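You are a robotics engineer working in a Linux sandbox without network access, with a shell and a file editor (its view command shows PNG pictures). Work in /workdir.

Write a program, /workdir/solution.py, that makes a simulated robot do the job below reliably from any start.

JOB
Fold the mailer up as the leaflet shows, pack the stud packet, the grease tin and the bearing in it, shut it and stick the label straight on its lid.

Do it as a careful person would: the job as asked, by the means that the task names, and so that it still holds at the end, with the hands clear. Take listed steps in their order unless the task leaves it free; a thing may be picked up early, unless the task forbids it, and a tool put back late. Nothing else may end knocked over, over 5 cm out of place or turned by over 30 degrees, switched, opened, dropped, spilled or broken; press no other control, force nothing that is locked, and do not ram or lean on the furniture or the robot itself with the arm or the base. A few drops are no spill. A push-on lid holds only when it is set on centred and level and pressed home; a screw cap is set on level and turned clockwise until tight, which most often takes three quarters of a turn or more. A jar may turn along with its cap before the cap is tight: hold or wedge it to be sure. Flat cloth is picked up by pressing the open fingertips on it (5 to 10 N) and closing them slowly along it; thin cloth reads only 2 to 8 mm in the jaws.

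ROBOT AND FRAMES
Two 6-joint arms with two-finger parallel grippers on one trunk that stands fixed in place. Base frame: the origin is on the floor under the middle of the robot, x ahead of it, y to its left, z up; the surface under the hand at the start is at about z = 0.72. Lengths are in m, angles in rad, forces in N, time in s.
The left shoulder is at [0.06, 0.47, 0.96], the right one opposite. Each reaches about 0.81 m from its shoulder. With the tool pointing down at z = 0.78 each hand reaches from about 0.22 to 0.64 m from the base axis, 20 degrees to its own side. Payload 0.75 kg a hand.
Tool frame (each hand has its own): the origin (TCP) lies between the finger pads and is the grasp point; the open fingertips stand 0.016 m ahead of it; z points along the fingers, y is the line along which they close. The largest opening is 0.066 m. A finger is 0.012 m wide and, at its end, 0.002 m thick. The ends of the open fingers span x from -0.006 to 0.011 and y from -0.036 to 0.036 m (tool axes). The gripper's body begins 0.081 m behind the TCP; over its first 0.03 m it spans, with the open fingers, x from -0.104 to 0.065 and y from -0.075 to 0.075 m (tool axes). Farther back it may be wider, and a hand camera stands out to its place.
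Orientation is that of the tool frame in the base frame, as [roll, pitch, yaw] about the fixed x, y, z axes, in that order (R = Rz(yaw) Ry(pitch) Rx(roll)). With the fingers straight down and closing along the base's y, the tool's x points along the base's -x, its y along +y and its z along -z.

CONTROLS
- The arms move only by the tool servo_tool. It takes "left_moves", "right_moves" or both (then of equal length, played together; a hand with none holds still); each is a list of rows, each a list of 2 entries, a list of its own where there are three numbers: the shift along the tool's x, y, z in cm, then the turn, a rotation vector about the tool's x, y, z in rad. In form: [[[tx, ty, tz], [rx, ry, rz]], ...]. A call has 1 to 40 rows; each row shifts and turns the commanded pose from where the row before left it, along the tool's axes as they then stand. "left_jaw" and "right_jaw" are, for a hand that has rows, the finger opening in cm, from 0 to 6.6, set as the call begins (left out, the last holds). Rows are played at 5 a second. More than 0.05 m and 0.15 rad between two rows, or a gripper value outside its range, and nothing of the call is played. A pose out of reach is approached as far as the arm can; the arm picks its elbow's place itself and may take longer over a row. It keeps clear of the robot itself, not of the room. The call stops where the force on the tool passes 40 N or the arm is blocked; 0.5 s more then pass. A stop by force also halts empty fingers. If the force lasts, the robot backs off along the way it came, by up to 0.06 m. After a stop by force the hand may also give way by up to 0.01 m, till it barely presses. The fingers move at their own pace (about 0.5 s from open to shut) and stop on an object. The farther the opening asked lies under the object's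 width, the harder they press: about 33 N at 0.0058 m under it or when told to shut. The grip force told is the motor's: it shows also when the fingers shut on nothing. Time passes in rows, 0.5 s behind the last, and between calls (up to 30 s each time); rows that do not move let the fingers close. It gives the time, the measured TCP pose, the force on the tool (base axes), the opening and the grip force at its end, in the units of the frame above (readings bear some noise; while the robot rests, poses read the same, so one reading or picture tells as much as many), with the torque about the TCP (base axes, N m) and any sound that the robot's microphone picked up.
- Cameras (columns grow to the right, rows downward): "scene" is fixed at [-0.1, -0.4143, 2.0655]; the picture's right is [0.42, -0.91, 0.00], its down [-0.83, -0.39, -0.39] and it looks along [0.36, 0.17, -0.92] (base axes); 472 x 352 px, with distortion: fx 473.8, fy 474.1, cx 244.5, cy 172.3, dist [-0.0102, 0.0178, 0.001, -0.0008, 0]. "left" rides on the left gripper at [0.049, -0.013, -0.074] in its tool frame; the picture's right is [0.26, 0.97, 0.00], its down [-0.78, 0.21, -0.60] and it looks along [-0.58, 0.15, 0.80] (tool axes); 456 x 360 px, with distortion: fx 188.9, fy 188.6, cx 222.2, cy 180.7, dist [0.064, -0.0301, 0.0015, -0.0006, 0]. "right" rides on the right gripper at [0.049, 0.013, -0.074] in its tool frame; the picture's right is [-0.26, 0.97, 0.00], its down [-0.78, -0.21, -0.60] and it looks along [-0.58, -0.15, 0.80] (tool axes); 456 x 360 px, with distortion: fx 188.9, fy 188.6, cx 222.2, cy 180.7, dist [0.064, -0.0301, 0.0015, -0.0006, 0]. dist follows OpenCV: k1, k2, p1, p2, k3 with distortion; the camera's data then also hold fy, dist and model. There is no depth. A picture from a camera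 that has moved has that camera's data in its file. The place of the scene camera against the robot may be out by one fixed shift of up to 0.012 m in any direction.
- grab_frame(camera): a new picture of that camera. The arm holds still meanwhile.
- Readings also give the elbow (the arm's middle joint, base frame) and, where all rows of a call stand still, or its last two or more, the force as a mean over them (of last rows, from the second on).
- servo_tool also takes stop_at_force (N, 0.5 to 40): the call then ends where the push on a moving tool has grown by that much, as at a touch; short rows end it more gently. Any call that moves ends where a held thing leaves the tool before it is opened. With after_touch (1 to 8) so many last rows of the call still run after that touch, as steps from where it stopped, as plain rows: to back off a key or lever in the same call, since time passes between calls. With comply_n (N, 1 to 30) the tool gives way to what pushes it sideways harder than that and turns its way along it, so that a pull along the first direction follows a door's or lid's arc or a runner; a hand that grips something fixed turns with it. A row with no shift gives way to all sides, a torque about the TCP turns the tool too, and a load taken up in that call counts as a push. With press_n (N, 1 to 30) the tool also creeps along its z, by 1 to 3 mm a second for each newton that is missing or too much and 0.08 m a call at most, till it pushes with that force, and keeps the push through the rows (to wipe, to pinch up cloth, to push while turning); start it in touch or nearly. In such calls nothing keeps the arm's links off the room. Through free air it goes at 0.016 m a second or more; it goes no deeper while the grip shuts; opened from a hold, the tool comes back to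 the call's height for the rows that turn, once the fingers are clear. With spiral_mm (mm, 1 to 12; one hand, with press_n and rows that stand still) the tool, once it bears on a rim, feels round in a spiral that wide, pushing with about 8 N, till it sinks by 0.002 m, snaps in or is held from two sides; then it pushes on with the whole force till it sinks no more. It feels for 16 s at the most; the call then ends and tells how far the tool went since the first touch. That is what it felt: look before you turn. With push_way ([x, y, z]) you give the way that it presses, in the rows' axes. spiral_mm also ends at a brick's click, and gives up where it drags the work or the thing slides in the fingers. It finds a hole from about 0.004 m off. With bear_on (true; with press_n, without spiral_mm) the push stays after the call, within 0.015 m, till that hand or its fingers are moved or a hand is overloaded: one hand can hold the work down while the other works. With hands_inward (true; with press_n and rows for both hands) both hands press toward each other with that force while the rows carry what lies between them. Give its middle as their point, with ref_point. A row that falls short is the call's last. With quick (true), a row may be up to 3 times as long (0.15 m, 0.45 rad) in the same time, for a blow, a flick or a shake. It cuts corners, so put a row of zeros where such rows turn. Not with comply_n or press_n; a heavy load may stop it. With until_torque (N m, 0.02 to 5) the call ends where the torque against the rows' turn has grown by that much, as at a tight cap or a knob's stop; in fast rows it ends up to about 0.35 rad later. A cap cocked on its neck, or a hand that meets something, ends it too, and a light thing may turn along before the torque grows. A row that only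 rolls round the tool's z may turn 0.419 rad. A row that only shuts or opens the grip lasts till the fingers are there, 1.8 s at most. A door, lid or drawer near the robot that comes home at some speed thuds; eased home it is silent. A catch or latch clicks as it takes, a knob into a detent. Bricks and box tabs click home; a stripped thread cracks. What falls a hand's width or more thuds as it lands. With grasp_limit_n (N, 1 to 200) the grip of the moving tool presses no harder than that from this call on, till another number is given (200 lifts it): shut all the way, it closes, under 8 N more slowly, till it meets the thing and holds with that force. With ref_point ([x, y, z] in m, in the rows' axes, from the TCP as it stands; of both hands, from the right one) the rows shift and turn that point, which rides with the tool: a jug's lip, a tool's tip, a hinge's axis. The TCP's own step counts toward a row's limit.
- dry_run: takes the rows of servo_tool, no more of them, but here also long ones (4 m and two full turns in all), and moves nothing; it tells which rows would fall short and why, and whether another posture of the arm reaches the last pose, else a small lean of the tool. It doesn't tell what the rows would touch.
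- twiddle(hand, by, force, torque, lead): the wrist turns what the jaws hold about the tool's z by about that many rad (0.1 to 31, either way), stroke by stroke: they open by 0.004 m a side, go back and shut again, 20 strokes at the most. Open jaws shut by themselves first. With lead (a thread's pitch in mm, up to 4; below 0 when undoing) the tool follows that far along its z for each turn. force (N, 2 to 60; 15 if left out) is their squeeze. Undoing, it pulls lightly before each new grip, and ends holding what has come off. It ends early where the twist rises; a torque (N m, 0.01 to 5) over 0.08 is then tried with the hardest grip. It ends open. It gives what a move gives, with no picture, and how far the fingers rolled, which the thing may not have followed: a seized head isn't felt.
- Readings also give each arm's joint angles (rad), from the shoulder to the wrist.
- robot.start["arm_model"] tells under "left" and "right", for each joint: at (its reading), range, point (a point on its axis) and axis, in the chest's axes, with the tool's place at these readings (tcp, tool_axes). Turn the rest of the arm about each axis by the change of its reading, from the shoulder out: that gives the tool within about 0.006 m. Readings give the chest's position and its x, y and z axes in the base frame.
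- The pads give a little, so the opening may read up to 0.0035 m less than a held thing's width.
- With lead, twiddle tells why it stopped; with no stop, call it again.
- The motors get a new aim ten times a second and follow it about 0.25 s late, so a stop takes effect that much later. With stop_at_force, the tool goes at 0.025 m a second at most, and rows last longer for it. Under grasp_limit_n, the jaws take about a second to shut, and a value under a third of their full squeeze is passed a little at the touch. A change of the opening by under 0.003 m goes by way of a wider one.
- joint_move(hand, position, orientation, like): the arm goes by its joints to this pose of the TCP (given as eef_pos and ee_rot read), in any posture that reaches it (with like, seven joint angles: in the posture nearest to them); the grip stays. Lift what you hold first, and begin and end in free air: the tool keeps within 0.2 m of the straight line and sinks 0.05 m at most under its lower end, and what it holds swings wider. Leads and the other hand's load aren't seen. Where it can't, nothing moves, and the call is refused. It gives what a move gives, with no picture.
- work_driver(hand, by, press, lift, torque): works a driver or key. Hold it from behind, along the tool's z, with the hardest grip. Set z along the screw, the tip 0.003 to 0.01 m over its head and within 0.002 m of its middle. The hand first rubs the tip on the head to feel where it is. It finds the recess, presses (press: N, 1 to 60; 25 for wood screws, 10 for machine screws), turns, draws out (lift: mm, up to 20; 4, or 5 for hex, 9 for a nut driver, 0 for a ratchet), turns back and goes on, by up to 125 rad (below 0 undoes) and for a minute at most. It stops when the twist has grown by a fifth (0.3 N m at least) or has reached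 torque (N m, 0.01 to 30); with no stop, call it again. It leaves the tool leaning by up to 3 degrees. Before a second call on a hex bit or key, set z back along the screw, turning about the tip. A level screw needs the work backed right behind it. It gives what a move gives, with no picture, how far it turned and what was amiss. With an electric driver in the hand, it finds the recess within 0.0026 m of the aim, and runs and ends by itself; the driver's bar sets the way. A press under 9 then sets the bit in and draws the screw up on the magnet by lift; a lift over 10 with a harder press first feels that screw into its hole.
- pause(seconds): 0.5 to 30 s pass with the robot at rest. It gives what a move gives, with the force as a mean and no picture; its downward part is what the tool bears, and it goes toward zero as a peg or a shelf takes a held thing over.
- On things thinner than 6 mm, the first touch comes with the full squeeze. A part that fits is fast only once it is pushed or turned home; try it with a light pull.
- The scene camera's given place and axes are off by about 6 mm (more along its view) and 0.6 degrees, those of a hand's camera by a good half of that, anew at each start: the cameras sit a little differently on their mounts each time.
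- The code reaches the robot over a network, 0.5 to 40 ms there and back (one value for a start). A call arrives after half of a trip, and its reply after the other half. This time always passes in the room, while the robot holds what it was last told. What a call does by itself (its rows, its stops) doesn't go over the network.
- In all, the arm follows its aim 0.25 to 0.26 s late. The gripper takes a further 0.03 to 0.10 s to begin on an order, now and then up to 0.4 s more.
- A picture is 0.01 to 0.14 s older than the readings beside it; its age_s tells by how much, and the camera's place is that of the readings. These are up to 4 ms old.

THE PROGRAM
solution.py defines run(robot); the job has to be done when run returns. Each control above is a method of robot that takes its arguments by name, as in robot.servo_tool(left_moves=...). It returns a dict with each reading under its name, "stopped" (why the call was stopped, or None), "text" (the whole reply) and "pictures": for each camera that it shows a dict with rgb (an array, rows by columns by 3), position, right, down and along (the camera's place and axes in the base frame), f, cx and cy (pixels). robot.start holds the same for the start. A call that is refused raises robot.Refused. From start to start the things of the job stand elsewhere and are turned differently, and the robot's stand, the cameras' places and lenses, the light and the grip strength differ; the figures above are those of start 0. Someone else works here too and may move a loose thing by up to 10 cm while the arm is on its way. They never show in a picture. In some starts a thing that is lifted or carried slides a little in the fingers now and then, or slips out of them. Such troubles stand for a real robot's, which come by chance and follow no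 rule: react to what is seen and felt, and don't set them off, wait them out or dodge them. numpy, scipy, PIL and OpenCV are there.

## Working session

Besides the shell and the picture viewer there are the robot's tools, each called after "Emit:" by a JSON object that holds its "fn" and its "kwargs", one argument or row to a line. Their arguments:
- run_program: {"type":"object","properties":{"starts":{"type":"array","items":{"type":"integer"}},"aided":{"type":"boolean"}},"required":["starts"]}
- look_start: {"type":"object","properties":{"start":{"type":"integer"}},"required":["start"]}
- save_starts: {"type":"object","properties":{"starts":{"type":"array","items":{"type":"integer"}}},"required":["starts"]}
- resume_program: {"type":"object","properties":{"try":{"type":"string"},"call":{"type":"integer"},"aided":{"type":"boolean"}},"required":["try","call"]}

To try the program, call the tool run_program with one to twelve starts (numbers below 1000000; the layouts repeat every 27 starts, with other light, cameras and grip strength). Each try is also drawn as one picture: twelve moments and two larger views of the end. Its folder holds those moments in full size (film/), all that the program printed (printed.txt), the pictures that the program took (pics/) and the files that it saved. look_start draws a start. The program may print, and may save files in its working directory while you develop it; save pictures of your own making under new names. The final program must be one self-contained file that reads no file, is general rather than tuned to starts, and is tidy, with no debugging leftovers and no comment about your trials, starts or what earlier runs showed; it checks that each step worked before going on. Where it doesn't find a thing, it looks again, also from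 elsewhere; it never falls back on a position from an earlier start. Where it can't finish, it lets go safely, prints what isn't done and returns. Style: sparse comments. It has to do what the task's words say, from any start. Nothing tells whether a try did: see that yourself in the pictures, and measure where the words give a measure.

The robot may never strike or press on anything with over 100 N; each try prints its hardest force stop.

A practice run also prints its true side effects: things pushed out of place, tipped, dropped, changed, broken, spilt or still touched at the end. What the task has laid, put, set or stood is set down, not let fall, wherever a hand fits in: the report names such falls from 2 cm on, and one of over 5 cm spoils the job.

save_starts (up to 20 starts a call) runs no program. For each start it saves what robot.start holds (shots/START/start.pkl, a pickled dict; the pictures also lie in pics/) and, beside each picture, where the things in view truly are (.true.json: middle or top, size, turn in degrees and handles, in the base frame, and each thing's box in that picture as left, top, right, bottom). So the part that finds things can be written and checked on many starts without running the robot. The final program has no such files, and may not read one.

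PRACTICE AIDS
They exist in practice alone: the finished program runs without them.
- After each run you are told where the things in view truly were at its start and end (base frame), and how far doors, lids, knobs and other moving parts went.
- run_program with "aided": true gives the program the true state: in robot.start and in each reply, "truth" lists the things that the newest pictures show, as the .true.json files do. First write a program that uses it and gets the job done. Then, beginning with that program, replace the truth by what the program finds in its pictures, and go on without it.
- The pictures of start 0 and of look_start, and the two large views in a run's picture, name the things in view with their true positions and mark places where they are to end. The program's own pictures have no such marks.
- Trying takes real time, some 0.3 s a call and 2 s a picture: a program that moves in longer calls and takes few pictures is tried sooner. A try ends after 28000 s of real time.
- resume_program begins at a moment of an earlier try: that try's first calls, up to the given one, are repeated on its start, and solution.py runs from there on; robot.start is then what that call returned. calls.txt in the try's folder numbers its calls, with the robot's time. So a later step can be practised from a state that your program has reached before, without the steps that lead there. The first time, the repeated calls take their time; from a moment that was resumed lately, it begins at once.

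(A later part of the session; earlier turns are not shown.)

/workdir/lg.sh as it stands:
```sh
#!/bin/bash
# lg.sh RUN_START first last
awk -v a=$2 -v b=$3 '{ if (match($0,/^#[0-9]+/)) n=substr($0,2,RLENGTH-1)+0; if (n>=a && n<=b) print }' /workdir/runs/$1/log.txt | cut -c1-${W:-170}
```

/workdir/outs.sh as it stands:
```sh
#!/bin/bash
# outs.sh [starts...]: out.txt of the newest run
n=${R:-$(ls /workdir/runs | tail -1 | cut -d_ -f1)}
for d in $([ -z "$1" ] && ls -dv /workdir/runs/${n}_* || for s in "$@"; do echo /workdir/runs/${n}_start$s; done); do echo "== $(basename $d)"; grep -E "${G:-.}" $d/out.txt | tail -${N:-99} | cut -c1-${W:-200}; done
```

Emit:
{"fn": "run_program", "kwargs": {
  "starts": [1,3,7,14,20,24,25,8,18,21],
  "aided": true
}}

```text
start 1: the program ran to its end; ended at 1033 s after 605 calls; force stops 4, the hardest at 41 N; side effects: none; picture: runs/063_start1/film.png
truly, at the start (base frame, m): mailer middle [0.423, -0.119, 0.721], turned 144.0 degrees; stud packet middle [0.329, 0.122, 0.728], turned 27.0 degrees; mailer inside top [0.421, -0.122, 0.723], turned 144.0 degrees; grease tin middle [0.534, 0.143, 0.728], turned 141.0 degrees; bearing middle [0.527, 0.051, 0.728], turned 105.0 degrees; label middle [0.251, -0.434, 0.795], turned -124.0 degrees; mailer left back ear middle [0.463, -0.247, 0.721], turned to 0.0 degrees (shut 90.0, open 0.0); mailer left lid wing middle [0.409, -0.309, 0.721], turned to 0.0 degrees (shut 90.0, open 0.0); mailer left wall top middle [0.547, -0.208, 0.721], turned to -0.0 degrees (shut 90.0, open 0.0); mailer left outer wall middle [0.52, -0.188, 0.721], turned to -0.0 degrees (shut 90.0, open 0.0); mailer left inner wall middle [0.574, -0.227, 0.721], turned to -0.0 degrees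 (shut 90.0, open 0.0); mailer back wall middle [0.375, -0.185, 0.721], turned to -0.0 degrees (shut 90.0, open 0.0); mailer lid middle [0.328, -0.251, 0.721], turned to -0.0 degrees (shut 90.0, open 0.0); leaflet middle [0.553, -0.529, 0.863], turned -87.0 degrees; mailer tuck flap middle [0.284, -0.313, 0.721], turned to -0.0 degrees (shut 90.0, open 0.0); mailer left front ear middle [0.558, -0.116, 0.721], turned to -0.0 degrees (shut 90.0, open 0.0)
truly, at the end (base frame, m): mailer middle [0.382, 0.055, 0.721], turned -89.0 degrees; grease tin middle [0.579, 0.33, 0.728], turned 159.0 degrees; bearing middle [0.579, 0.265, 0.728], turned 164.0 degrees; label middle [0.251, -0.434, 0.795], turned -124.0 degrees; mailer right inner wall middle [0.386, -0.079, 0.798], turned to 14.2 degrees (shut 90.0, open 0.0); mailer left inner wall middle [0.38, 0.171, 0.796], turned to 72.9 degrees (shut 90.0, open 0.0); mailer left lid wing middle [0.455, 0.156, 0.83], turned to 2.2 degrees (shut 90.0, open 0.0); mailer left wall top middle [0.379, 0.187, 0.769], turned to 5.7 degrees (shut 90.0, open 0.0); mailer right lid wing middle [0.461, -0.042, 0.83], turned to -1.2 degrees (shut 90.0, open 0.0); mailer right wall top middle [0.386, -0.08, 0.765], turned to 37.5 degrees (shut 90.0, open 0.0); mailer left outer wall middle [0.38, 0.164, 0.744], turned to 47.6 degrees (shut 90.0, open 0.0); mailer right outer wall middle [0.385, -0.056, 0.742], turned to 40.8 degrees (shut 90.0, open 0.0); mailer right front ear middle [0.351, -0.036, 0.753], turned to 75.8 degrees (shut 90.0, open 0.0); mailer right back ear middle [0.42, -0.031, 0.755], turned to 83.7 degrees (shut 90.0, open 0.0); mailer left front ear middle [0.347, 0.14, 0.754], turned to 88.5 degrees (shut 90.0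, open 0.0); mailer left back ear middle [0.416, 0.139, 0.755], turned to 94.4 degrees (shut 90.0, open 0.0)
truly, parts that move: mailer left back ear turns from 90 (shut) to 0 (open) degrees: 0 at the start, -3.6 to 162.3 on the way, 94.4 at the end; mailer left lid wing turns from 90 (shut) to 0 (open) degrees: 0 at the start, -15.6 to 41.8 on the way, 2.2 at the end; mailer left wall top turns from 90 (shut) to 0 (open) degrees: -0 at the start, -15.4 to 63.8 on the way, 5.7 at the end; mailer left outer wall turns from 90 (shut) to 0 (open) degrees: -0 at the start, -0.1 to 90.5 on the way, 47.6 at the end; mailer left inner wall turns from 90 (shut) to 0 (open) degrees: -0 at the start, -0 to 126.5 on the way, 72.9 at the end; mailer back wall turns from 90 (shut) to 0 (open) degrees: -0 at the start, -0 to 92.8 on the way, 77.4 at the end; mailer lid turns from 90 (shut) to 0 (open) degrees: -0 at the start, -1.3 to 1.4 on the way, 0.1 at the end; mailer tuck flap turns from 90 (shut) to 0 (open) degrees: -0 at the start, -0 to 0.2 on the way, 0.1 at the end

start 3: the program ran to its end; ended at 182 s after 117 calls; force stops 0; side effects: none; picture: runs/063_start3/film.png
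truly, at the start (base frame, m): mailer middle [0.33, -0.152, 0.721], turned -88.0 degrees; stud packet middle [0.259, 0.191, 0.728], turned -110.0 degrees; mailer inside top [0.334, -0.152, 0.723], turned -88.0 degrees; grease tin middle [0.545, 0.089, 0.728], turned 156.0 degrees; bearing middle [0.472, 0.043, 0.728], turned 2.0 degrees; label middle [0.25, -0.481, 0.795], turned -111.0 degrees; mailer left inner wall middle [0.325, 0.034, 0.721], turned to -0.0 degrees (shut 90.0, open 0.0); mailer left wall top middle [0.326, 0.001, 0.721], turned to -0.0 degrees (shut 90.0, open 0.0); mailer left outer wall middle [0.327, -0.033, 0.721], turned to -0.0 degrees (shut 90.0, open 0.0); mailer left back ear middle [0.408, -0.042, 0.721], turned to 0.0 degrees (shut 90.0, open 0.0); mailer right back ear middle [0.414, -0.257, 0.721], turned to 0.0 degrees (shut 90.0, open 0.0); mailer left front ear middle [0.246, -0.047, 0.721], turned to -0.0 degrees (shut 90.0, open 0.0); mailer right lid wing middle [0.495, -0.246, 0.721], turned to 0.0 degrees (shut 90.0, open 0.0); mailer right outer wall middle [0.334, -0.271, 0.721], turned to -0.0 degrees (shut 90.0, open 0.0); mailer right wall top middle [0.335, -0.305, 0.721], turned to -0.0 degrees (shut 90.0, open 0.0); leaflet middle [0.575, -0.486, 0.863], turned -101.0 degrees
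truly, at the end (base frame, m): mailer middle [0.33, -0.152, 0.721], turned -88.0 degrees; stud packet middle [0.278, 0.157, 0.738], turned -116.0 degrees; mailer inside top [0.334, -0.152, 0.723], turned -88.0 degrees; grease tin middle [0.584, 0.314, 0.728], turned -152.0 degrees; bearing middle [0.583, 0.384, 0.728], turned 48.0 degrees; label middle [0.25, -0.481, 0.795], turned -111.0 degrees; mailer right wall top middle [0.335, -0.305, 0.721], turned to -0.0 degrees (shut 90.0, open 0.0); mailer right outer wall middle [0.334, -0.271, 0.721], turned to -0.0 degrees (shut 90.0, open 0.0); mailer right inner wall middle [0.336, -0.338, 0.721], turned to -0.0 degrees (shut 90.0, open 0.0); mailer right front ear middle [0.253, -0.262, 0.721], turned to -0.0 degrees (shut 90.0, open 0.0); mailer right back ear middle [0.414, -0.257, 0.721], turned to 0.0 degrees (shut 90.0, open 0.0); spacer bush middle [0.358, 0.5, 0.731], turned -90.0 degrees; label feeder middle [0.292, -0.498, 0.757], turned -111.0 degrees; mailer front wall middle [0.248, -0.154, 0.721], turned to 0.0 degrees (shut 90.0, open 0.0); mailer right lid wing middle [0.495, -0.246, 0.721], turned to 0.0 degrees (shut 90.0, open 0.0); mailer back wall middle [0.412, -0.149, 0.721], turned to -0.0 degrees (shut 90.0, open 0.0)
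truly, parts that move: mailer left inner wall turns from 90 (shut) to 0 (open) degrees: -0 at the start, -0 to -0 on the way, -0 at the end; mailer left wall top turns from 90 (shut) to 0 (open) degrees: -0 at the start, -0 to -0 on the way, -0 at the end; mailer left outer wall turns from 90 (shut) to 0 (open) degrees: -0 at the start, -0 to -0 on the way, -0 at the end; mailer left back ear turns from 90 (shut) to 0 (open) degrees: 0 at the start, 0 to 0 on the way, 0 at the end; mailer right back ear turns from 90 (shut) to 0 (open) degrees: 0 at the start, 0 to 0 on the way, 0 at the end; mailer left front ear turns from 90 (shut) to 0 (open) degrees: -0 at the start, -0 to -0 on the way, -0 at the end; mailer right lid wing turns from 90 (shut) to 0 (open) degrees: 0 at the start, 0 to 0 on the way, 0 at the end; mailer right outer wall turns from 90 (shut) to 0 (open) degrees: -0 at the start, -0 to -0 on the way, -0 at the end

start 7: the program ran to its end; ended at 1182 s after 650 calls; force stops 2, the hardest at 43 N; side effects: none; picture: runs/063_start7/film.png
truly, at the start (base frame, m): mailer middle [0.261, -0.042, 0.721], turned -78.0 degrees; stud packet middle [0.451, 0.242, 0.728], turned 135.0 degrees; mailer inside top [0.265, -0.041, 0.723], turned -78.0 degrees; grease tin middle [0.336, 0.195, 0.728], turned -89.0 degrees; bearing middle [0.57, 0.168, 0.728], turned -55.0 degrees; label middle [0.351, -0.337, 0.795], turned -102.0 degrees; mailer right outer wall middle [0.286, -0.158, 0.721], turned to -0.0 degrees (shut 90.0, open 0.0); mailer right back ear middle [0.362, -0.13, 0.721], turned to 0.0 degrees (shut 90.0, open 0.0); mailer right wall top middle [0.293, -0.192, 0.721], turned to -0.0 degrees (shut 90.0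, open 0.0); mailer right inner wall middle [0.3, -0.224, 0.721], turned to -0.0 degrees (shut 90.0, open 0.0); mailer left lid wing middle [0.399, 0.089, 0.721], turned to 0.0 degrees (shut 90.0, open 0.0); mailer left back ear middle [0.317, 0.08, 0.721], turned to 0.0 degrees (shut 90.0, open 0.0); mailer back wall middle [0.341, -0.025, 0.721], turned to -0.0 degrees (shut 90.0, open 0.0); mailer left inner wall middle [0.222, 0.14, 0.721], turned to -0.0 degrees (shut 90.0, open 0.0); mailer right front ear middle [0.205, -0.164, 0.721], turned to -0.0 degrees (shut 90.0, open 0.0); mailer right lid wing middle [0.441, -0.105, 0.721], turned to 0.0 degrees (shut 90.0, open 0.0)
truly, at the end (base frame, m): mailer middle [0.394, 0.056, 0.721], turned -92.0 degrees; label middle [0.351, -0.337, 0.795], turned -102.0 degrees; mailer right wall top middle [0.391, -0.03, 0.783], turned to 81.4 degrees (shut 90.0, open 0.0); mailer left wall top middle [0.397, 0.141, 0.783], turned to 79.0 degrees (shut 90.0, open 0.0); mailer right lid wing middle [0.39, -0.02, 0.771], turned to 93.2 degrees (shut 90.0, open 0.0); mailer left lid wing middle [0.395, 0.131, 0.771], turned to 94.5 degrees (shut 90.0, open 0.0); mailer right outer wall middle [0.391, -0.033, 0.752], turned to 89.6 degrees (shut 90.0, open 0.0); mailer left outer wall middle [0.397, 0.144, 0.752], turned to 89.6 degrees (shut 90.0, open 0.0); mailer lid middle [0.397, 0.055, 0.792], turned to 79.1 degrees (shut 90.0, open 0.0); mailer tuck flap middle [0.346, 0.057, 0.775], turned to 96.2 degrees (shut 90.0, open 0.0); mailer front wall middle [0.34, 0.057, 0.752], turned to 85.8 degrees (shut 90.0, open 0.0); mailer back wall middle [0.446, 0.054, 0.752], turned to 89.4 degrees (shut 90.0, open 0.0);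 label feeder middle [0.395, -0.347, 0.757], turned -102.0 degrees; spacer bush middle [0.308, 0.55, 0.731], turned -90.0 degrees; leaflet middle [0.56, -0.48, 0.863], turned -90.0 degrees; punch plate middle [0.208, 0.56, 0.746], turned -90.0 degrees
truly, parts that move: mailer right outer wall turns from 90 (shut) to 0 (open) degrees: -0 at the start, -3.6 to 90.5 on the way, 89.6 at the end; mailer right back ear turns from 90 (shut) to 0 (open) degrees: 0 at the start, -3.3 to 150.1 on the way, 89.4 at the end; mailer right wall top turns from 90 (shut) to 0 (open) degrees: -0 at the start, -0.4 to 92.2 on the way, 81.4 at the end; mailer right inner wall turns from 90 (shut) to 0 (open) degrees: -0 at the start, -0 to 111.1 on the way, 97.9 at the end; mailer left lid wing turns from 90 (shut) to 0 (open) degrees: 0 at the start, -17.1 to 172 on the way, 94.5 at the end; mailer left back ear turns from 90 (shut) to 0 (open) degrees: 0 at the start, -3.3 to 161.6 on the way, 89.5 at the end; mailer back wall turns from 90 (shut) to 0 (open) degrees: -0 at the start, -0.1 to 91.3 on the way, 89.4 at the end; mailer left inner wall turns from 90 (shut) to 0 (open) degrees: -0 at the start, -0 to 113 on the way, 100.2 at the end

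start 14: the program ran to its end; ended at 708 s after 384 calls; force stops 0; side effects: none; picture: runs/063_start14/film.png
truly, at the start (base frame, m): mailer middle [0.318, -0.216, 0.721], turned -79.0 degrees; stud packet middle [0.334, 0.094, 0.728], turned 142.0 degrees; mailer inside top [0.322, -0.216, 0.723], turned -79.0 degrees; grease tin middle [0.509, 0.23, 0.728], turned -134.0 degrees; bearing middle [0.427, 0.039, 0.728], turned 144.0 degrees; label middle [0.236, -0.539, 0.795], turned -98.0 degrees; leaflet middle [0.535, -0.544, 0.863], turned -89.0 degrees; mailer right inner wall middle [0.354, -0.399, 0.721], turned to -0.0 degrees (shut 90.0, open 0.0); mailer right wall top middle [0.348, -0.366, 0.721], turned to -0.0 degrees (shut 90.0, open 0.0); mailer left inner wall middle [0.282, -0.034, 0.721], turned to -0.0 degrees (shut 90.0, open 0.0); mailer right outer wall middle [0.341, -0.333, 0.721], turned to -0.0 degrees (shut 90.0, open 0.0); mailer left wall top middle [0.288, -0.067, 0.721], turned to -0.0 degrees (shut 90.0, open 0.0); mailer right back ear middle [0.418, -0.306, 0.721], turned to 0.0 degrees (shut 90.0, open 0.0); label feeder middle [0.281, -0.546, 0.757], turned -98.0 degrees; mailer left outer wall middle [0.295, -0.1, 0.721], turned to -0.0 degrees (shut 90.0, open 0.0); mailer right front ear middle [0.26, -0.338, 0.721], turned to -0.0 degrees (shut 90.0, open 0.0)
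truly, at the end (base frame, m): mailer middle [0.372, 0.023, 0.721], turned -92.0 degrees; stud packet middle [0.588, 0.252, 0.728], turned 24.0 degrees; mailer inside top [0.376, 0.023, 0.723], turned -92.0 degrees; grease tin middle [0.588, 0.382, 0.728], turned 85.0 degrees; bearing middle [0.587, 0.317, 0.728], turned 147.0 degrees; label middle [0.236, -0.539, 0.795], turned -98.0 degrees; mailer left lid wing middle [0.441, 0.12, 0.832], turned to 1.3 degrees (shut 90.0, open 0.0); mailer right lid wing middle [0.434, -0.079, 0.832], turned to 1.1 degrees (shut 90.0, open 0.0); mailer left inner wall middle [0.379, 0.206, 0.741], turned to 11.7 degrees (shut 90.0, open 0.0); mailer right wall top middle [0.369, -0.062, 0.783], turned to 81.6 degrees (shut 90.0, open 0.0); mailer left wall top middle [0.378, 0.175, 0.729], turned to 4.6 degrees (shut 90.0, open 0.0); mailer left back ear middle [0.41, 0.115, 0.753], turned to 68.3 degrees (shut 90.0, open 0.0); mailer right outer wall middle [0.369, -0.065, 0.752], turned to 89.5 degrees (shut 90.0, open 0.0); mailer left front ear middle [0.344, 0.107, 0.753], turned to 96.1 degrees (shut 90.0, open 0.0); mailer left outer wall middle [0.377, 0.142, 0.725], turned to 6.6 degrees (shut 90.0, open 0.0); mailer right inner wall middle [0.369, -0.058, 0.754], turned to 97.6 degrees (shut 90.0, open 0.0)
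truly, parts that move: mailer right inner wall turns from 90 (shut) to 0 (open) degrees: -0 at the start, -0 to 111 on the way, 97.6 at the end; mailer right wall top turns from 90 (shut) to 0 (open) degrees: -0 at the start, -0.5 to 90.8 on the way, 81.6 at the end; mailer left inner wall turns from 90 (shut) to 0 (open) degrees: -0 at the start, -0 to 31.5 on the way, 11.7 at the end; mailer right outer wall turns from 90 (shut) to 0 (open) degrees: -0 at the start, -3.1 to 90.4 on the way, 89.5 at the end; mailer left wall top turns from 90 (shut) to 0 (open) degrees: -0 at the start, -0.4 to 7.6 on the way, 4.6 at the end; mailer right back ear turns from 90 (shut) to 0 (open) degrees: 0 at the start, -4.1 to 155.5 on the way, 89.4 at the end; mailer left outer wall turns from 90 (shut) to 0 (open) degrees: -0 at the start, -0.3 to 6.6 on the way, 6.6 at the end; mailer right front ear turns from 90 (shut) to 0 (open) degrees: -0 at the start, -11.9 to 157 on the way, 89.4 at the end

start 20: the program ran to its end; ended at 717 s after 394 calls; force stops 0; side effects: none; picture: runs/063_start20/film.png
truly, at the start (base frame, m): mailer middle [0.312, -0.093, 0.721], turned -106.0 degrees; stud packet middle [0.539, 0.233, 0.728], turned 145.0 degrees; mailer inside top [0.315, -0.094, 0.723], turned -106.0 degrees; grease tin middle [0.222, 0.139, 0.728], turned 31.0 degrees; bearing middle [0.398, 0.243, 0.728], turned -99.0 degrees; label middle [0.38, -0.383, 0.795], turned -105.0 degrees; mailer left inner wall middle [0.363, 0.085, 0.721], turned to -0.0 degrees (shut 90.0, open 0.0); mailer left wall top middle [0.354, 0.054, 0.721], turned to -0.0 degrees (shut 90.0, open 0.0); mailer left outer wall middle [0.344, 0.021, 0.721],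 turned to -0.0 degrees (shut 90.0, open 0.0); mailer left front ear middle [0.264, 0.032, 0.721], turned to -0.0 degrees (shut 90.0, open 0.0); mailer right outer wall middle [0.279, -0.208, 0.721], turned to -0.0 degrees (shut 90.0, open 0.0); mailer right back ear middle [0.36, -0.219, 0.721], turned to 0.0 degrees (shut 90.0, open 0.0); mailer back wall middle [0.391, -0.116, 0.721], turned to -0.0 degrees (shut 90.0, open 0.0); mailer right wall top middle [0.27, -0.24, 0.721], turned to -0.0 degrees (shut 90.0, open 0.0); mailer left back ear middle [0.419, -0.012, 0.721], turned to 0.0 degrees (shut 90.0, open 0.0); mailer right front ear middle [0.205, -0.175, 0.721], turned to -0.0 degrees (shut 90.0, open 0.0)
truly, at the end (base frame, m): mailer middle [0.384, 0.029, 0.721], turned -94.0 degrees; stud packet middle [0.583, 0.387, 0.728], turned 41.0 degrees; mailer inside top [0.388, 0.029, 0.723], turned -94.0 degrees; bearing middle [0.583, 0.254, 0.728], turned -108.0 degrees; label middle [0.38, -0.383, 0.795], turned -105.0 degrees; mailer left lid wing middle [0.455, 0.124, 0.832], turned to 0.5 degrees (shut 90.0, open 0.0); mailer right lid wing middle [0.441, -0.074, 0.832], turned to 1.1 degrees (shut 90.0, open 0.0); mailer left inner wall middle [0.396, 0.211, 0.742], turned to 9.8 degrees (shut 90.0, open 0.0); mailer right wall top middle [0.378, -0.056, 0.783], turned to 84.9 degrees (shut 90.0, open 0.0); mailer left wall top middle [0.394, 0.182, 0.729], turned to 10.1 degrees (shut 90.0, open 0.0); mailer left back ear middle [0.424, 0.12, 0.753], turned to 67.4 degrees (shut 90.0, open 0.0); mailer right outer wall middle [0.377, -0.059, 0.752], turned to 89.5 degrees (shut 90.0, open 0.0); mailer right inner wall middle [0.378, -0.052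, 0.753], turned to 94.4 degrees (shut 90.0, open 0.0); mailer right back ear middle [0.41, -0.058, 0.753], turned to 89.4 degrees (shut 90.0, open 0.0); mailer right front ear middle [0.347, -0.053, 0.752], turned to 89.4 degrees (shut 90.0, open 0.0); mailer left front ear middle [0.359, 0.114, 0.752], turned to 94.8 degrees (shut 90.0, open 0.0)
truly, parts that move: mailer left inner wall turns from 90 (shut) to 0 (open) degrees: -0 at the start, -0 to 12 on the way, 9.8 at the end; mailer left wall top turns from 90 (shut) to 0 (open) degrees: -0 at the start, -0.2 to 12.1 on the way, 10.1 at the end; mailer left outer wall turns from 90 (shut) to 0 (open) degrees: -0 at the start, -0.1 to 5.6 on the way, 5.6 at the end; mailer left front ear turns from 90 (shut) to 0 (open) degrees: -0 at the start, -11.5 to 169.9 on the way, 94.8 at the end; mailer right outer wall turns from 90 (shut) to 0 (open) degrees: -0 at the start, -2 to 90.4 on the way, 89.5 at the end; mailer right back ear turns from 90 (shut) to 0 (open) degrees: 0 at the start, -4.2 to 157.8 on the way, 89.4 at the end; mailer back wall turns from 90 (shut) to 0 (open) degrees: -0 at the start, -0.1 to 88.8 on the way, 83 at the end; mailer right wall top turns from 90 (shut) to 0 (open) degrees: -0 at the start, -1.6 to 95.2 on the way, 84.9 at the end

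start 24: the program ran to its end; ended at 1230 s after 738 calls; force stops 3, the hardest at 42 N; side effects: none; picture: runs/063_start24/film.png
truly, at the start (base frame, m): mailer middle [0.319, -0.187, 0.721], turned -89.0 degrees; stud packet middle [0.252, 0.126, 0.728], turned -154.0 degrees; mailer inside top [0.323, -0.187, 0.723], turned -89.0 degrees; grease tin middle [0.348, 0.083, 0.728], turned 125.0 degrees; bearing middle [0.57, 0.077, 0.728], turned 94.0 degrees; label middle [0.221, -0.482, 0.795], turned -93.0 degrees; mailer right back ear middle [0.401, -0.293, 0.721], turned to 0.0 degrees (shut 90.0, open 0.0); mailer right lid wing middle [0.483, -0.284, 0.721], turned to 0.0 degrees (shut 90.0, open 0.0); mailer right outer wall middle [0.32, -0.306, 0.721], turned to -0.0 degrees (shut 90.0, open 0.0); mailer right wall top middle [0.321, -0.34, 0.721], turned to -0.0 degrees (shut 90.0, open 0.0); mailer right inner wall middle [0.321, -0.372, 0.721], turned to -0.0 degrees (shut 90.0, open 0.0); mailer back wall middle [0.401, -0.186, 0.721], turned to -0.0 degrees (shut 90.0, open 0.0); mailer lid middle [0.481, -0.184, 0.721], turned to -0.0 degrees (shut 90.0, open 0.0); mailer left inner wall middle [0.316, -0.001, 0.721], turned to -0.0 degrees (shut 90.0, open 0.0); leaflet middle [0.52, -0.549, 0.863], turned -88.0 degrees; mailer left wall top middle [0.317, -0.034, 0.721], turned to -0.0 degrees (shut 90.0, open 0.0)
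truly, at the end (base frame, m): mailer middle [0.382, 0.022, 0.721], turned -91.0 degrees; stud packet middle [0.583, 0.323, 0.728], turned 40.0 degrees; mailer inside top [0.386, 0.022, 0.723], turned -91.0 degrees; bearing middle [0.582, 0.259, 0.728], turned 150.0 degrees; label middle [0.221, -0.482, 0.795], turned -93.0 degrees; mailer left inner wall middle [0.384, 0.129, 0.795], turned to 72.5 degrees (shut 90.0, open 0.0); mailer right inner wall middle [0.377, -0.154, 0.762], turned to 16.7 degrees (shut 90.0, open 0.0); mailer left wall top middle [0.385, 0.15, 0.772], turned to 13.3 degrees (shut 90.0, open 0.0); mailer left lid wing middle [0.46, 0.119, 0.83], turned to -2.5 degrees (shut 90.0, open 0.0); mailer right lid wing middle [0.454, -0.079, 0.83], turned to 0.8 degrees (shut 90.0, open 0.0); mailer right wall top middle [0.378, -0.127, 0.743], turned to 0.2 degrees (shut 90.0, open 0.0); mailer left outer wall middle [0.384, 0.129, 0.745], turned to 51.2 degrees (shut 90.0, open 0.0); mailer right outer wall middle [0.378, -0.095, 0.732], turned to 19.7 degrees (shut 90.0, open 0.0); mailer left back ear middle [0.419, 0.105, 0.755], turned to 91.8 degrees (shut 90.0, open 0.0); mailer right back ear middle [0.415, -0.066, 0.755], turned to 84.6 degrees (shut 90.0, open 0.0); mailer left front ear middle [0.35, 0.107, 0.754], turned to 92.5 degrees (shut 90.0, open 0.0)
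truly, parts that move: mailer right back ear turns from 90 (shut) to 0 (open) degrees: 0 at the start, -3.8 to 152.6 on the way, 84.6 at the end; mailer right lid wing turns from 90 (shut) to 0 (open) degrees: 0 at the start, 0 to 1.5 on the way, 0.8 at the end; mailer right outer wall turns from 90 (shut) to 0 (open) degrees: -0 at the start, -4 to 22.2 on the way, 19.7 at the end; mailer right wall top turns from 90 (shut) to 0 (open) degrees: -0 at the start, -2.8 to 9 on the way, 0.2 at the end; mailer right inner wall turns from 90 (shut) to 0 (open) degrees: -0 at the start, -0 to 42.1 on the way, 16.7 at the end; mailer back wall turns from 90 (shut) to 0 (open) degrees: -0 at the start, -0 to 92.8 on the way, 77.6 at the end; mailer lid turns from 90 (shut) to 0 (open) degrees: -0 at the start, -1.6 to 1.6 on the way, -0 at the end; mailer left inner wall turns from 90 (shut) to 0 (open) degrees: -0 at the start, -0 to 123.3 on the way, 72.5 at the end

start 25: the program ran to its end; ended at 1158 s after 636 calls; force stops 1, the hardest at 42 N; side effects: none; picture: runs/063_start25/film.png
truly, at the start (base frame, m): mailer middle [0.341, -0.088, 0.721], turned -121.0 degrees; stud packet middle [0.311, 0.148, 0.728], turned -71.0 degrees; mailer inside top [0.344, -0.09, 0.723], turned -121.0 degrees; grease tin middle [0.562, 0.012, 0.728], turned 122.0 degrees; bearing middle [0.427, 0.239, 0.728], turned -169.0 degrees; label middle [0.389, -0.446, 0.795], turned -71.0 degrees; mailer right lid wing middle [0.428, -0.257, 0.721], turned to 0.0 degrees (shut 90.0, open 0.0); label feeder middle [0.432, -0.431, 0.757], turned -71.0 degrees; mailer right back ear middle [0.354, -0.222, 0.721], turned to 0.0 degrees (shut 90.0, open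 0.0); mailer lid middle [0.48, -0.172, 0.721], turned to -0.0 degrees (shut 90.0, open 0.0); mailer tuck flap middle [0.545, -0.212, 0.721], turned to -0.0 degrees (shut 90.0, open 0.0); mailer back wall middle [0.411, -0.131, 0.721], turned to -0.0 degrees (shut 90.0, open 0.0); mailer right outer wall middle [0.279, -0.19, 0.721], turned to -0.0 degrees (shut 90.0, open 0.0); mailer right wall top middle [0.262, -0.219, 0.721], turned to -0.0 degrees (shut 90.0, open 0.0); mailer right inner wall middle [0.245, -0.247, 0.721], turned to -0.0 degrees (shut 90.0, open 0.0); mailer left front ear middle [0.327, 0.046, 0.721], turned to -0.0 degrees (shut 90.0, open 0.0)
truly, at the end (base frame, m): mailer middle [0.381, 0.054, 0.721], turned -90.0 degrees; label middle [0.381, 0.035, 0.782], turned -91.0 degrees; mailer right wall top middle [0.38, -0.031, 0.783], turned to 77.0 degrees (shut 90.0, open 0.0); mailer left wall top middle [0.381, 0.139, 0.783], turned to 75.0 degrees (shut 90.0, open 0.0); mailer right outer wall middle [0.38, -0.035, 0.752], turned to 89.7 degrees (shut 90.0, open 0.0); mailer right inner wall middle [0.38, -0.028, 0.754], turned to 102.2 degrees (shut 90.0, open 0.0); mailer left outer wall middle [0.381, 0.142, 0.752], turned to 89.7 degrees (shut 90.0, open 0.0); mailer right front ear middle [0.347, -0.031, 0.753], turned to 89.8 degrees (shut 90.0, open 0.0); mailer left inner wall middle [0.381, 0.135, 0.755], turned to 104.1 degrees (shut 90.0, open 0.0); mailer left front ear middle [0.348, 0.139, 0.753], turned to 89.7 degrees (shut 90.0, open 0.0); mailer lid middle [0.381, 0.054, 0.78], turned to 91.6 degrees (shut 90.0, open 0.0); mailer back wall middle [0.432, 0.053, 0.752], turned to 91.1 degrees (shut 90.0, open 0.0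); mailer tuck flap middle [0.332, 0.054, 0.751], turned to 87.7 degrees (shut 90.0, open 0.0); mailer front wall middle [0.325, 0.054, 0.751], turned to 81.9 degrees (shut 90.0, open 0.0); staking punch middle [0.443, 0.482, 0.757], turned -90.0 degrees; spacer bush middle [0.358, 0.5, 0.731], turned -90.0 degrees
truly, parts that move: mailer right lid wing turns from 90 (shut) to 0 (open) degrees: 0 at the start, -6.9 to 172 on the way, 94.9 at the end; mailer right back ear turns from 90 (shut) to 0 (open) degrees: 0 at the start, -4.8 to 156.1 on the way, 89.5 at the end; mailer lid turns from 90 (shut) to 0 (open) degrees: -0 at the start, -1.5 to 91.6 on the way, 91.6 at the end; mailer tuck flap turns from 90 (shut) to 0 (open) degrees: -0 at the start, -0 to 125.4 on the way, 87.7 at the end; mailer back wall turns from 90 (shut) to 0 (open) degrees: -0 at the start, -0.1 to 91.3 on the way, 91.1 at the end; mailer right outer wall turns from 90 (shut) to 0 (open) degrees: -0 at the start, -2.5 to 90.4 on the way, 89.7 at the end; mailer right wall top turns from 90 (shut) to 0 (open) degrees: -0 at the start, -0.6 to 86.2 on the way, 77 at the end; mailer right inner wall turns from 90 (shut) to 0 (open) degrees: -0 at the start, -0 to 117.6 on the way, 102.2 at the end

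start 8: the program ran to its end; ended at 736 s after 405 calls; force stops 0; side effects: none; picture: runs/063_start8/film.png
truly, at the start (base frame, m): mailer middle [0.261, -0.126, 0.721], turned -96.0 degrees; stud packet middle [0.537, 0.092, 0.728], turned -168.0 degrees; mailer inside top [0.265, -0.127, 0.723], turned -96.0 degrees; grease tin middle [0.477, 0.227, 0.728], turned -127.0 degrees; bearing middle [0.232, 0.26, 0.728], turned 16.0 degrees; label middle [0.352, -0.443, 0.795], turned -72.0 degrees; mailer right lid wing middle [0.412, -0.242, 0.721], turned to 0.0 degrees (shut 90.0, open 0.0); mailer right back ear middle [0.329, -0.242, 0.721], turned to 0.0 degrees (shut 90.0, open 0.0); mailer lid middle [0.422, -0.144, 0.721], turned to -0.0 degrees (shut 90.0, open 0.0); mailer tuck flap middle [0.498, -0.152, 0.721], turned to -0.0 degrees (shut 90.0, open 0.0); label feeder middle [0.395, -0.43, 0.757], turned -72.0 degrees; mailer back wall middle [0.342, -0.135, 0.721], turned to -0.0 degrees (shut 90.0, open 0.0); mailer right outer wall middle [0.248, -0.245, 0.721], turned to -0.0 degrees (shut 90.0, open 0.0); mailer right wall top middle [0.244, -0.278, 0.721], turned to -0.0 degrees (shut 90.0, open 0.0); mailer right inner wall middle [0.241, -0.311, 0.721], turned to -0.0 degrees (shut 90.0, open 0.0); mailer left lid wing middle [0.433, -0.045, 0.721], turned to 0.0 degrees (shut 90.0, open 0.0)
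truly, at the end (base frame, m): mailer middle [0.385, 0.01, 0.721], turned -97.0 degrees; mailer inside top [0.389, 0.009, 0.723], turned -97.0 degrees; bearing middle [0.586, 0.248, 0.728], turned 126.0 degrees; label middle [0.352, -0.443, 0.795], turned -72.0 degrees; mailer right lid wing middle [0.436, -0.097, 0.832], turned to 1.1 degrees (shut 90.0, open 0.0); mailer left lid wing middle [0.46, 0.101, 0.832], turned to 1.7 degrees (shut 90.0, open 0.0); mailer left inner wall middle [0.407, 0.191, 0.739], turned to 12.0 degrees (shut 90.0, open 0.0); mailer right wall top middle [0.375, -0.075, 0.783], turned to 89.3 degrees (shut 90.0, open 0.0); mailer left wall top middle [0.403, 0.161, 0.727], turned to 5.6 degrees (shut 90.0, open 0.0); mailer left back ear middle [0.43, 0.099, 0.753], turned to 66.0 degrees (shut 90.0, open 0.0); mailer right outer wall middle [0.375, -0.078, 0.752], turned to 89.5 degrees (shut 90.0, open 0.0); mailer right back ear middle [0.407, -0.079, 0.753], turned to 89.4 degrees (shut 90.0, open 0.0); mailer right inner wall middle [0.376, -0.071, 0.753], turned to 90.0 degrees (shut 90.0, open 0.0); mailer left front ear middle [0.364, 0.095, 0.752], turned to 95.9 degrees (shut 90.0, open 0.0); mailer right front ear middle [0.344, -0.071, 0.752], turned to 89.4 degrees (shut 90.0, open 0.0); mailer left outer wall middle [0.399, 0.128, 0.724], turned to 4.7 degrees (shut 90.0, open 0.0)
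truly, parts that move: mailer right lid wing turns from 90 (shut) to 0 (open) degrees: 0 at the start, 0 to 1.5 on the way, 1.1 at the end; mailer right back ear turns from 90 (shut) to 0 (open) degrees: 0 at the start, -4 to 152.8 on the way, 89.4 at the end; mailer lid turns from 90 (shut) to 0 (open) degrees: -0 at the start, -0.5 to 1.8 on the way, -0.2 at the end; mailer tuck flap turns from 90 (shut) to 0 (open) degrees: -0 at the start, -0 to 0.2 on the way, 0.2 at the end; mailer back wall turns from 90 (shut) to 0 (open) degrees: -0 at the start, -0.1 to 88.1 on the way, 83.7 at the end; mailer right outer wall turns from 90 (shut) to 0 (open) degrees: -0 at the start, -1.9 to 90.4 on the way, 89.5 at the end; mailer right wall top turns from 90 (shut) to 0 (open) degrees: -0 at the start, -0.5 to 96.4 on the way, 89.3 at the end; mailer right inner wall turns from 90 (shut) to 0 (open) degrees: -0 at the start, -0 to 114.4 on the way, 90 at the end

start 18: the program ran to its end; ended at 1254 s after 703 calls; force stops 1, the hardest at 41 N; side effects: none; picture: runs/063_start18/film.png
truly, at the start (base frame, m): mailer middle [0.274, -0.11, 0.721], turned -110.0 degrees; stud packet middle [0.51, 0.053, 0.728], turned 8.0 degrees; mailer inside top [0.278, -0.112, 0.723], turned -110.0 degrees; grease tin middle [0.42, 0.308, 0.728], turned -88.0 degrees; bearing middle [0.242, 0.115, 0.728], turned 168.0 degrees; label middle [0.233, -0.448, 0.795], turned -99.0 degrees; mailer left inner wall middle [0.339, 0.064, 0.721], turned to -0.0 degrees (shut 90.0, open 0.0); mailer left wall top middle [0.328, 0.033, 0.721], turned to -0.0 degrees (shut 90.0, open 0.0); mailer right back ear middle [0.312, -0.239, 0.721], turned to 0.0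 degrees (shut 90.0, open 0.0); mailer right lid wing middle [0.392, -0.26, 0.721], turned to 0.0 degrees (shut 90.0, open 0.0); mailer left outer wall middle [0.316, 0.001, 0.721], turned to -0.0 degrees (shut 90.0, open 0.0); mailer back wall middle [0.351, -0.139, 0.721], turned to -0.0 degrees (shut 90.0, open 0.0); mailer lid middle [0.427, -0.167, 0.721], turned to -0.0 degrees (shut 90.0, open 0.0); mailer left front ear middle [0.237, 0.019, 0.721], turned to -0.0 degrees (shut 90.0, open 0.0); mailer right outer wall middle [0.233, -0.222, 0.721], turned to -0.0 degrees (shut 90.0, open 0.0); mailer right wall top middle [0.221, -0.253, 0.721], turned to -0.0 degrees (shut 90.0, open 0.0)
truly, at the end (base frame, m): mailer middle [0.401, 0.051, 0.721], turned -93.0 degrees; label middle [0.233, -0.448, 0.795], turned -99.0 degrees; mailer left wall top middle [0.405, 0.137, 0.783], turned to 81.8 degrees (shut 90.0, open 0.0); mailer right wall top middle [0.397, -0.034, 0.783], turned to 83.6 degrees (shut 90.0, open 0.0); mailer left lid wing middle [0.409, 0.127, 0.772], turned to 94.3 degrees (shut 90.0, open 0.0); mailer right lid wing middle [0.401, -0.024, 0.771], turned to 94.3 degrees (shut 90.0, open 0.0); mailer left outer wall middle [0.405, 0.14, 0.752], turned to 89.5 degrees (shut 90.0, open 0.0); mailer left inner wall middle [0.405, 0.133, 0.754], turned to 97.5 degrees (shut 90.0, open 0.0); mailer right outer wall middle [0.397, -0.037, 0.752], turned to 89.5 degrees (shut 90.0, open 0.0); mailer left front ear middle [0.372, 0.138, 0.753], turned to 89.4 degrees (shut 90.0, open 0.0); mailer right front ear middle [0.364, -0.032, 0.753], turned to 89.4 degrees (shut 90.0, open 0.0); mailer lid middle [0.41, 0.051, 0.793], turned to 82.9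 degrees (shut 90.0, open 0.0); mailer tuck flap middle [0.355, 0.054, 0.778], turned to 89.4 degrees (shut 90.0, open 0.0); staking punch middle [0.443, 0.436, 0.757], turned -90.0 degrees; mailer back wall middle [0.455, 0.049, 0.752], turned to 84.4 degrees (shut 90.0, open 0.0); mailer front wall middle [0.346, 0.054, 0.751], turned to 82.6 degrees (shut 90.0, open 0.0)
truly, parts that move: mailer left inner wall turns from 90 (shut) to 0 (open) degrees: -0 at the start, -0 to 119 on the way, 97.5 at the end; mailer left wall top turns from 90 (shut) to 0 (open) degrees: -0 at the start, -0.4 to 96.8 on the way, 81.8 at the end; mailer right back ear turns from 90 (shut) to 0 (open) degrees: 0 at the start, -4.2 to 150.2 on the way, 89.4 at the end; mailer right lid wing turns from 90 (shut) to 0 (open) degrees: 0 at the start, -3 to 172 on the way, 94.3 at the end; mailer left outer wall turns from 90 (shut) to 0 (open) degrees: -0 at the start, -0.1 to 90.4 on the way, 89.5 at the end; mailer back wall turns from 90 (shut) to 0 (open) degrees: -0 at the start, -0 to 91.3 on the way, 84.4 at the end; mailer lid turns from 90 (shut) to 0 (open) degrees: -0 at the start, -3.4 to 98.2 on the way, 82.9 at the end; mailer left front ear turns from 90 (shut) to 0 (open) degrees: -0 at the start, -11.4 to 166.6 on the way, 89.4 at the end

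start 21: the program ran to its end; ended at 966 s after 575 calls; force stops 3, the hardest at 43 N; side effects: none; picture: runs/063_start21/film.png
truly, at the start (base frame, m): mailer middle [0.258, -0.075, 0.721], turned -103.0 degrees; stud packet middle [0.277, 0.275, 0.728], turned 90.0 degrees; mailer inside top [0.262, -0.076, 0.723], turned -103.0 degrees; grease tin middle [0.48, 0.131, 0.728], turned 3.0 degrees; bearing middle [0.392, 0.319, 0.728], turned 155.0 degrees; label middle [0.228, -0.466, 0.795], turned -53.0 degrees; mailer left inner wall middle [0.3, 0.106, 0.721], turned to -0.0 degrees (shut 90.0, open 0.0); mailer left wall top middle [0.292, 0.073, 0.721], turned to -0.0 degrees (shut 90.0, open 0.0); mailer left back ear middle [0.36, 0.011, 0.721], turned to 0.0 degrees (shut 90.0, open 0.0); mailer left outer wall middle [0.285, 0.04, 0.721], turned to -0.0 degrees (shut 90.0, open 0.0); mailer left lid wing middle [0.438, -0.016, 0.721], turned to 0.0 degrees (shut 90.0, open 0.0); mailer left front ear middle [0.203, 0.047, 0.721], turned to -0.0 degrees (shut 90.0, open 0.0); mailer right back ear middle [0.312, -0.198, 0.721], turned to 0.0 degrees (shut 90.0, open 0.0); mailer back wall middle [0.338, -0.094, 0.721], turned to -0.0 degrees (shut 90.0, open 0.0); mailer right lid wing middle [0.393, -0.209, 0.721], turned to 0.0 degrees (shut 90.0, open 0.0); mailer lid middle [0.416, -0.112, 0.721], turned to -0.0 degrees (shut 90.0, open 0.0)
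truly, at the end (base frame, m): mailer middle [0.384, 0.013, 0.721], turned -96.0 degrees; stud packet middle [0.582, 0.257, 0.728], turned 29.0 degrees; mailer inside top [0.388, 0.012, 0.723], turned -96.0 degrees; grease tin middle [0.581, 0.387, 0.728], turned -136.0 degrees; label middle [0.228, -0.466, 0.795], turned -53.0 degrees; mailer right inner wall middle [0.366, -0.141, 0.768], turned to 64.4 degrees (shut 90.0, open 0.0); mailer left inner wall middle [0.396, 0.12, 0.796], turned to 73.3 degrees (shut 90.0, open 0.0); mailer left wall top middle [0.398, 0.14, 0.772], turned to 12.1 degrees (shut 90.0, open 0.0); mailer left lid wing middle [0.472, 0.103, 0.829], turned to -1.6 degrees (shut 90.0, open 0.0); mailer right lid wing middle [0.449, -0.095, 0.83], turned to 0.7 degrees (shut 90.0, open 0.0); mailer right wall top middle [0.367, -0.137, 0.737], turned to 11.4 degrees (shut 90.0, open 0.0); mailer left outer wall middle [0.396, 0.12, 0.746], turned to 51.5 degrees (shut 90.0, open 0.0); mailer right back ear middle [0.41, -0.083, 0.755], turned to 71.9 degrees (shut 90.0, open 0.0); mailer right front ear middle [0.341, -0.069, 0.754], turned to 87.1 degrees (shut 90.0, open 0.0); mailer right outer wall middle [0.37, -0.105, 0.729], turned to 13.3 degrees (shut 90.0, open 0.0); mailer left back ear middle [0.429, 0.091, 0.755], turned to 95.0 degrees (shut 90.0, open 0.0)
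truly, parts that move: mailer left inner wall turns from 90 (shut) to 0 (open) degrees: -0 at the start, -0 to 124.4 on the way, 73.3 at the end; mailer left wall top turns from 90 (shut) to 0 (open) degrees: -0 at the start, -1.4 to 66 on the way, 12.1 at the end; mailer left back ear turns from 90 (shut) to 0 (open) degrees: 0 at the start, -3.5 to 158.1 on the way, 95 at the end; mailer left outer wall turns from 90 (shut) to 0 (open) degrees: -0 at the start, -2 to 91.1 on the way, 51.5 at the end; mailer left lid wing turns from 90 (shut) to 0 (open) degrees: 0 at the start, -15.7 to 39.4 on the way, -1.6 at the end; mailer left front ear turns from 90 (shut) to 0 (open) degrees: -0 at the start, -11.7 to 164.5 on the way, 91.8 at the end; mailer right back ear turns from 90 (shut) to 0 (open) degrees: 0 at the start, -3.5 to 155.2 on the way, 71.9 at the end; mailer back wall turns from 90 (shut) to 0 (open) degrees: -0 at the start, -0 to 92.8 on the way, 77.4 at the end
```

```bash
cd /workdir; G='RECOVER|EXC|DONE|!#' W=190 N=5 ./outs.sh | sed 's/the commanded pose is now the measured one//; s/the force on the tool//'; G='look' N=40 W=120 ./outs.sh 24 | sed -n '11,19p'
```

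```text
== 063_start1
  !#549 stopped in row 3 (left hand):  passed its limit at 40 N (the readings are from after the stop); the commanded pose is now the mea
RECOVER#549 Failed('stopped in row 3 (left hand):  passed its limit at 40 N (the readings are from after the stop); the commanded pose is now ['in_place:74', 'step:291',
  !#585 stopped in row 3 (left hand):  passed its limit at 40 N (the readings are from after the stop); the commanded pose is now the mea
RECOVER#585 Failed('stopped in row 3 (left hand):  passed its limit at 40 N (the readings are from after the stop); the commanded pose is now ['in_place:74', 'step:291',
EXC Failed("the left side wall hasn't locked") [('run', 5), ('fold', 19), ('lock_side', 302), ('attempt', 76), ('achieve', 172)]
== 063_start3
RECOVER#69 Failed("the stud packet isn't in the fingers") ['clear_table:156', 'park:84', 'park:130', 'pick:98']
EXC Failed("the stud packet wasn't found") [('run', 5), ('prepare', 9), ('clear_table', 159), ('find_things', 115), ('survey', 135)]
== 063_start7
  !#566 stopped in row 1 (left hand):  passed its limit at 43 N (the readings are from after the stop); the commanded pose is now the mea
RECOVER#566 Failed('stopped in row 1 (left hand):  passed its limit at 43 N (the readings are from after the stop); the commanded pose is now ['in_place:74', 'lower_lid:
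  !#603 stopped in row 1 (left hand):  passed its limit at 41 N (the readings are from after the stop); the commanded pose is now the mea
RECOVER#603 Failed('stopped in row 1 (left hand):  passed its limit at 41 N (the readings are from after the stop); the commanded pose is now ['in_place:74', 'lower_lid:
EXC Failed("the lid doesn't stay shut") [('run', 5), ('shut', 387), ('attempt', 76), ('achieve', 172)]
== 063_start8
EXC Failed("the left side wall hasn't locked") [('run', 5), ('fold', 19), ('lock_side', 302), ('attempt', 76), ('achieve', 172)]
== 063_start14
EXC Failed("the left side wall hasn't locked") [('run', 5), ('fold', 19), ('lock_side', 302), ('attempt', 76), ('achieve', 172)]
== 063_start18
  !#594 stopped in row 1 (left hand):  passed its limit at 41 N (the readings are from after the stop); the commanded pose is now the mea
RECOVER#594 Failed('stopped in row 1 (left hand):  passed its limit at 41 N (the readings are from after the stop); the commanded pose is now ['in_place:74', 'lower_lid:
EXC Failed("the lid doesn't stay shut") [('run', 5), ('shut', 387), ('attempt', 76), ('achieve', 172)]
== 063_start20
EXC Failed("the left side wall hasn't locked") [('run', 5), ('fold', 19), ('lock_side', 302), ('attempt', 76), ('achieve', 172)]
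== 063_start21
  !#520 stopped in row 3 (left hand):  passed its limit at 40 N (the readings are from after the stop); the commanded pose is now the mea
RECOVER#520 Failed('stopped in row 3 (left hand):  passed its limit at 40 N (the readings are from after the stop); the commanded pose is now ['in_place:74', 'step:291',
  !#555 stopped in row 2 (left hand):  passed its limit at 41 N (the readings are from after the stop); the commanded pose is now the mea
RECOVER#555 Failed('stopped in row 2 (left hand):  passed its limit at 41 N (the readings are from after the stop); the commanded pose is now ['in_place:74', 'step:291',
EXC Failed("the left side wall hasn't locked") [('run', 5), ('fold', 19), ('lock_side', 302), ('attempt', 76), ('achieve', 172)]
== 063_start24
  !#674 stopped in row 5 (left hand): the held thing left the tool; 
RECOVER#674 Failed('stopped in row 5 (left hand): the held thing left the tool; ') ['in_place:74', 'step:291', 'roll_side:276']
  !#718 stopped in row 2 (left hand):  passed its limit at 40 N (the readings are from after the stop); the commanded pose is now the mea
RECOVER#718 Failed('stopped in row 2 (left hand):  passed its limit at 40 N (the readings are from after the stop); the commanded pose is now ['in_place:74', 'step:291',
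EXC Failed("the left side wall hasn't locked") [('run', 5), ('fold', 19), ('lock_side', 302), ('attempt', 76), ('achieve', 172)]
== 063_start25
  !#534 stopped in row 1 (left hand):  passed its limit at 42 N (the readings are from after the stop); the commanded pose is now the mea
RECOVER#534 Failed('stopped in row 1 (left hand):  passed its limit at 42 N (the readings are from after the stop); the commanded pose is now ['in_place:74', 'lower_lid:
DONE
look#395 t712 (0.97) (381 46 -93) e(0 -1 0) riw 1/9
look#403 t722 (0.93) (382 47 -93) e(1 0 0) fw 85 bw 93
look#411 t737 (0.94) (382 47 -93) e(1 0 0) row 0? lbe 93/86
look#417 t743 (0.93) (381 47 -93) e(0 0 0) bw 81? row 1? lfe 90 lbe 85 llw 3
look#429 t762 (0.92) (380 47 -93) e(1 0 0) riw 1/-5
look#443 t786 (0.95) (380 48 -93) e(0 0 0) riw 10/3
look#457 t809 (0.96) (380 50 -93) e(0 0 0) riw 8/-1
look#466 t822 (0.96) (385 25 -90) e(0 -1 0) riw 9/1
look#480 t847 (0.96) (385 26 -90) e(0 -1 0) riw 16/7
```

```bash
cd /workdir; G='look' W=120 ./outs.sh 24 | sed -n '11,19p'; G='look' W=120 ./outs.sh 8 | sed -n '11,22p'; export W=120; n=$(grep -m1 -o '^look#[0-9]*.* liw' runs/063_start8/out.txt | grep -o '[0-9]\+' | head -1); ./lg.sh 063_start8 $((n+1)) $((n+16)) | grep -v '^ck'
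```

```text
look#229 t447 (0.93) (380 27 -90) e(0 1 0) fw 74? bw 66? rfe 87 rbe 85/92
look#247 t489 (0.96) (379 24 -90) e(0 -1 0) fw 69? lfe 93/98 lbe 88/98 llw -3
look#260 t506 (0.95) (379 26 -91) e(0 0 -1) riw 0 lbe 88/95
look#272 t528 (0.96) (379 28 -91) e(0 0 0) riw 1
look#286 t550 (0.97) (379 31 -91) e(1 1 0) riw 1
look#300 t573 (0.96) (379 33 -91) e(0 0 0) riw 1
look#314 t592 (0.94) (381 35 -92) e(0 0 -1) riw 0
look#328 t611 (0.95) (381 39 -92) e(0 0 0) riw 0
look#342 t634 (0.96) (381 40 -92) e(0 0 0) riw 1
look#233 t448 (0.96) (383 26 -90) e(0 2 0) fw 73? bw 67? rfe 90 rbe 85/98
look#251 t490 (0.96) (385 21 -92) e(0 0 0) fw 68? bw 63? rbe 85/95 lfe 96/92 lbe 87?
look#266 t516 (0.95) (384 23 -92) e(0 0 0) rbe 85/93 riw 12 lbe 81/85
look#274 t526 (0.94) (385 25 -92) e(1 2 0) fw 84 bw 87 rbe 93?
look#284 t543 (0.91) (384 25 -92) e(1 1 0) row 29?
look#303 t575 (0.95) (382 16 -93) e(0 0 0) row 90 rwt 88 riw 91 lfe 93? lbe 64/83
look#318 t600 (0.95) (379 9 -94) e(-1 0 1) lbe 64/83 liw 10
look#324 t610 (0.94) (381 8 -94) e(1 0 1) lbe 82?
look#333 t625 (0.92) (382 8 -94) e(1 -1 1) low 6?
look#339 t634 (0.94) (381 8 -95) e(0 0 0) rfe 85? lfe 96/90 lbe 65/82 low 4? lwt 5/0
look#345 t643 (0.93) (383 10 -95) e(1 -1 0) rfe 89/85 rwt 89/82 lfe 89? lbe 81? lwt 0?
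look#355 t660 (0.92) (384 10 -95) e(1 -2 1) rwt 90/81 low 7?
#319 R(84 -15 28) e(-1 0 1) F(3 -2 2) o30 M(0 1 -1) fw=86 
#320 R(84 -15 28) e(0 0 0) F(4 -3 2) o9 M(0 1 -1) 
#321 R(84 -15 28) e(0 1 0) F(5 -2 20) o9 M(0 1 -1) 
#322 L(-190 0 150) e(2 0 2) F(-3 -4 0) M(0 1 -1) 
#323 L(-190 0 150) e(3 0 2) F(-2 -4 0) M(0 1 -1) 
look#324 t610 (0.94) (381 8 -94) e(1 0 1) lbe 82?
#325 L(-224 -5 10) e(5 -1 2) F(-1 -3 3) o50 M(0 -1 -1) 
#326 L(-224 -5 10) e(5 -1 0) F(1 -3 2) o50 M(0 -1 -1) 
#327 L(-224 -5 10) e(0 0 0) F(0 0 1) o50 M(0 -1 -1) 
#328 L(-212 -5 3) e(-6 1 -2) F(-9 -6 5) o50 M(0 -1 -1) 
#329 L(-114 -5 112) e(4 -2 2) F(-3 -4 0) o50 M(0 0 -1) 
#330 L(-225 -5 60) e(3 -1 0) F(2 5 -2) o50 M(0 0 -1) lwt=4 
#331 L(-190 0 150) e(1 -1 3) F(-1 -1 -3) M(0 0 -1) 
#332 L(-190 0 150) e(1 -1 3) F(0 0 -3) M(0 0 -1) 
look#333 t625 (0.92) (382 8 -94) e(1 -1 1) low 6?
#334 R(84 -15 28) e(5 0 -11) F(0 0 -2) o30 M(-1 -1 -1) 
```

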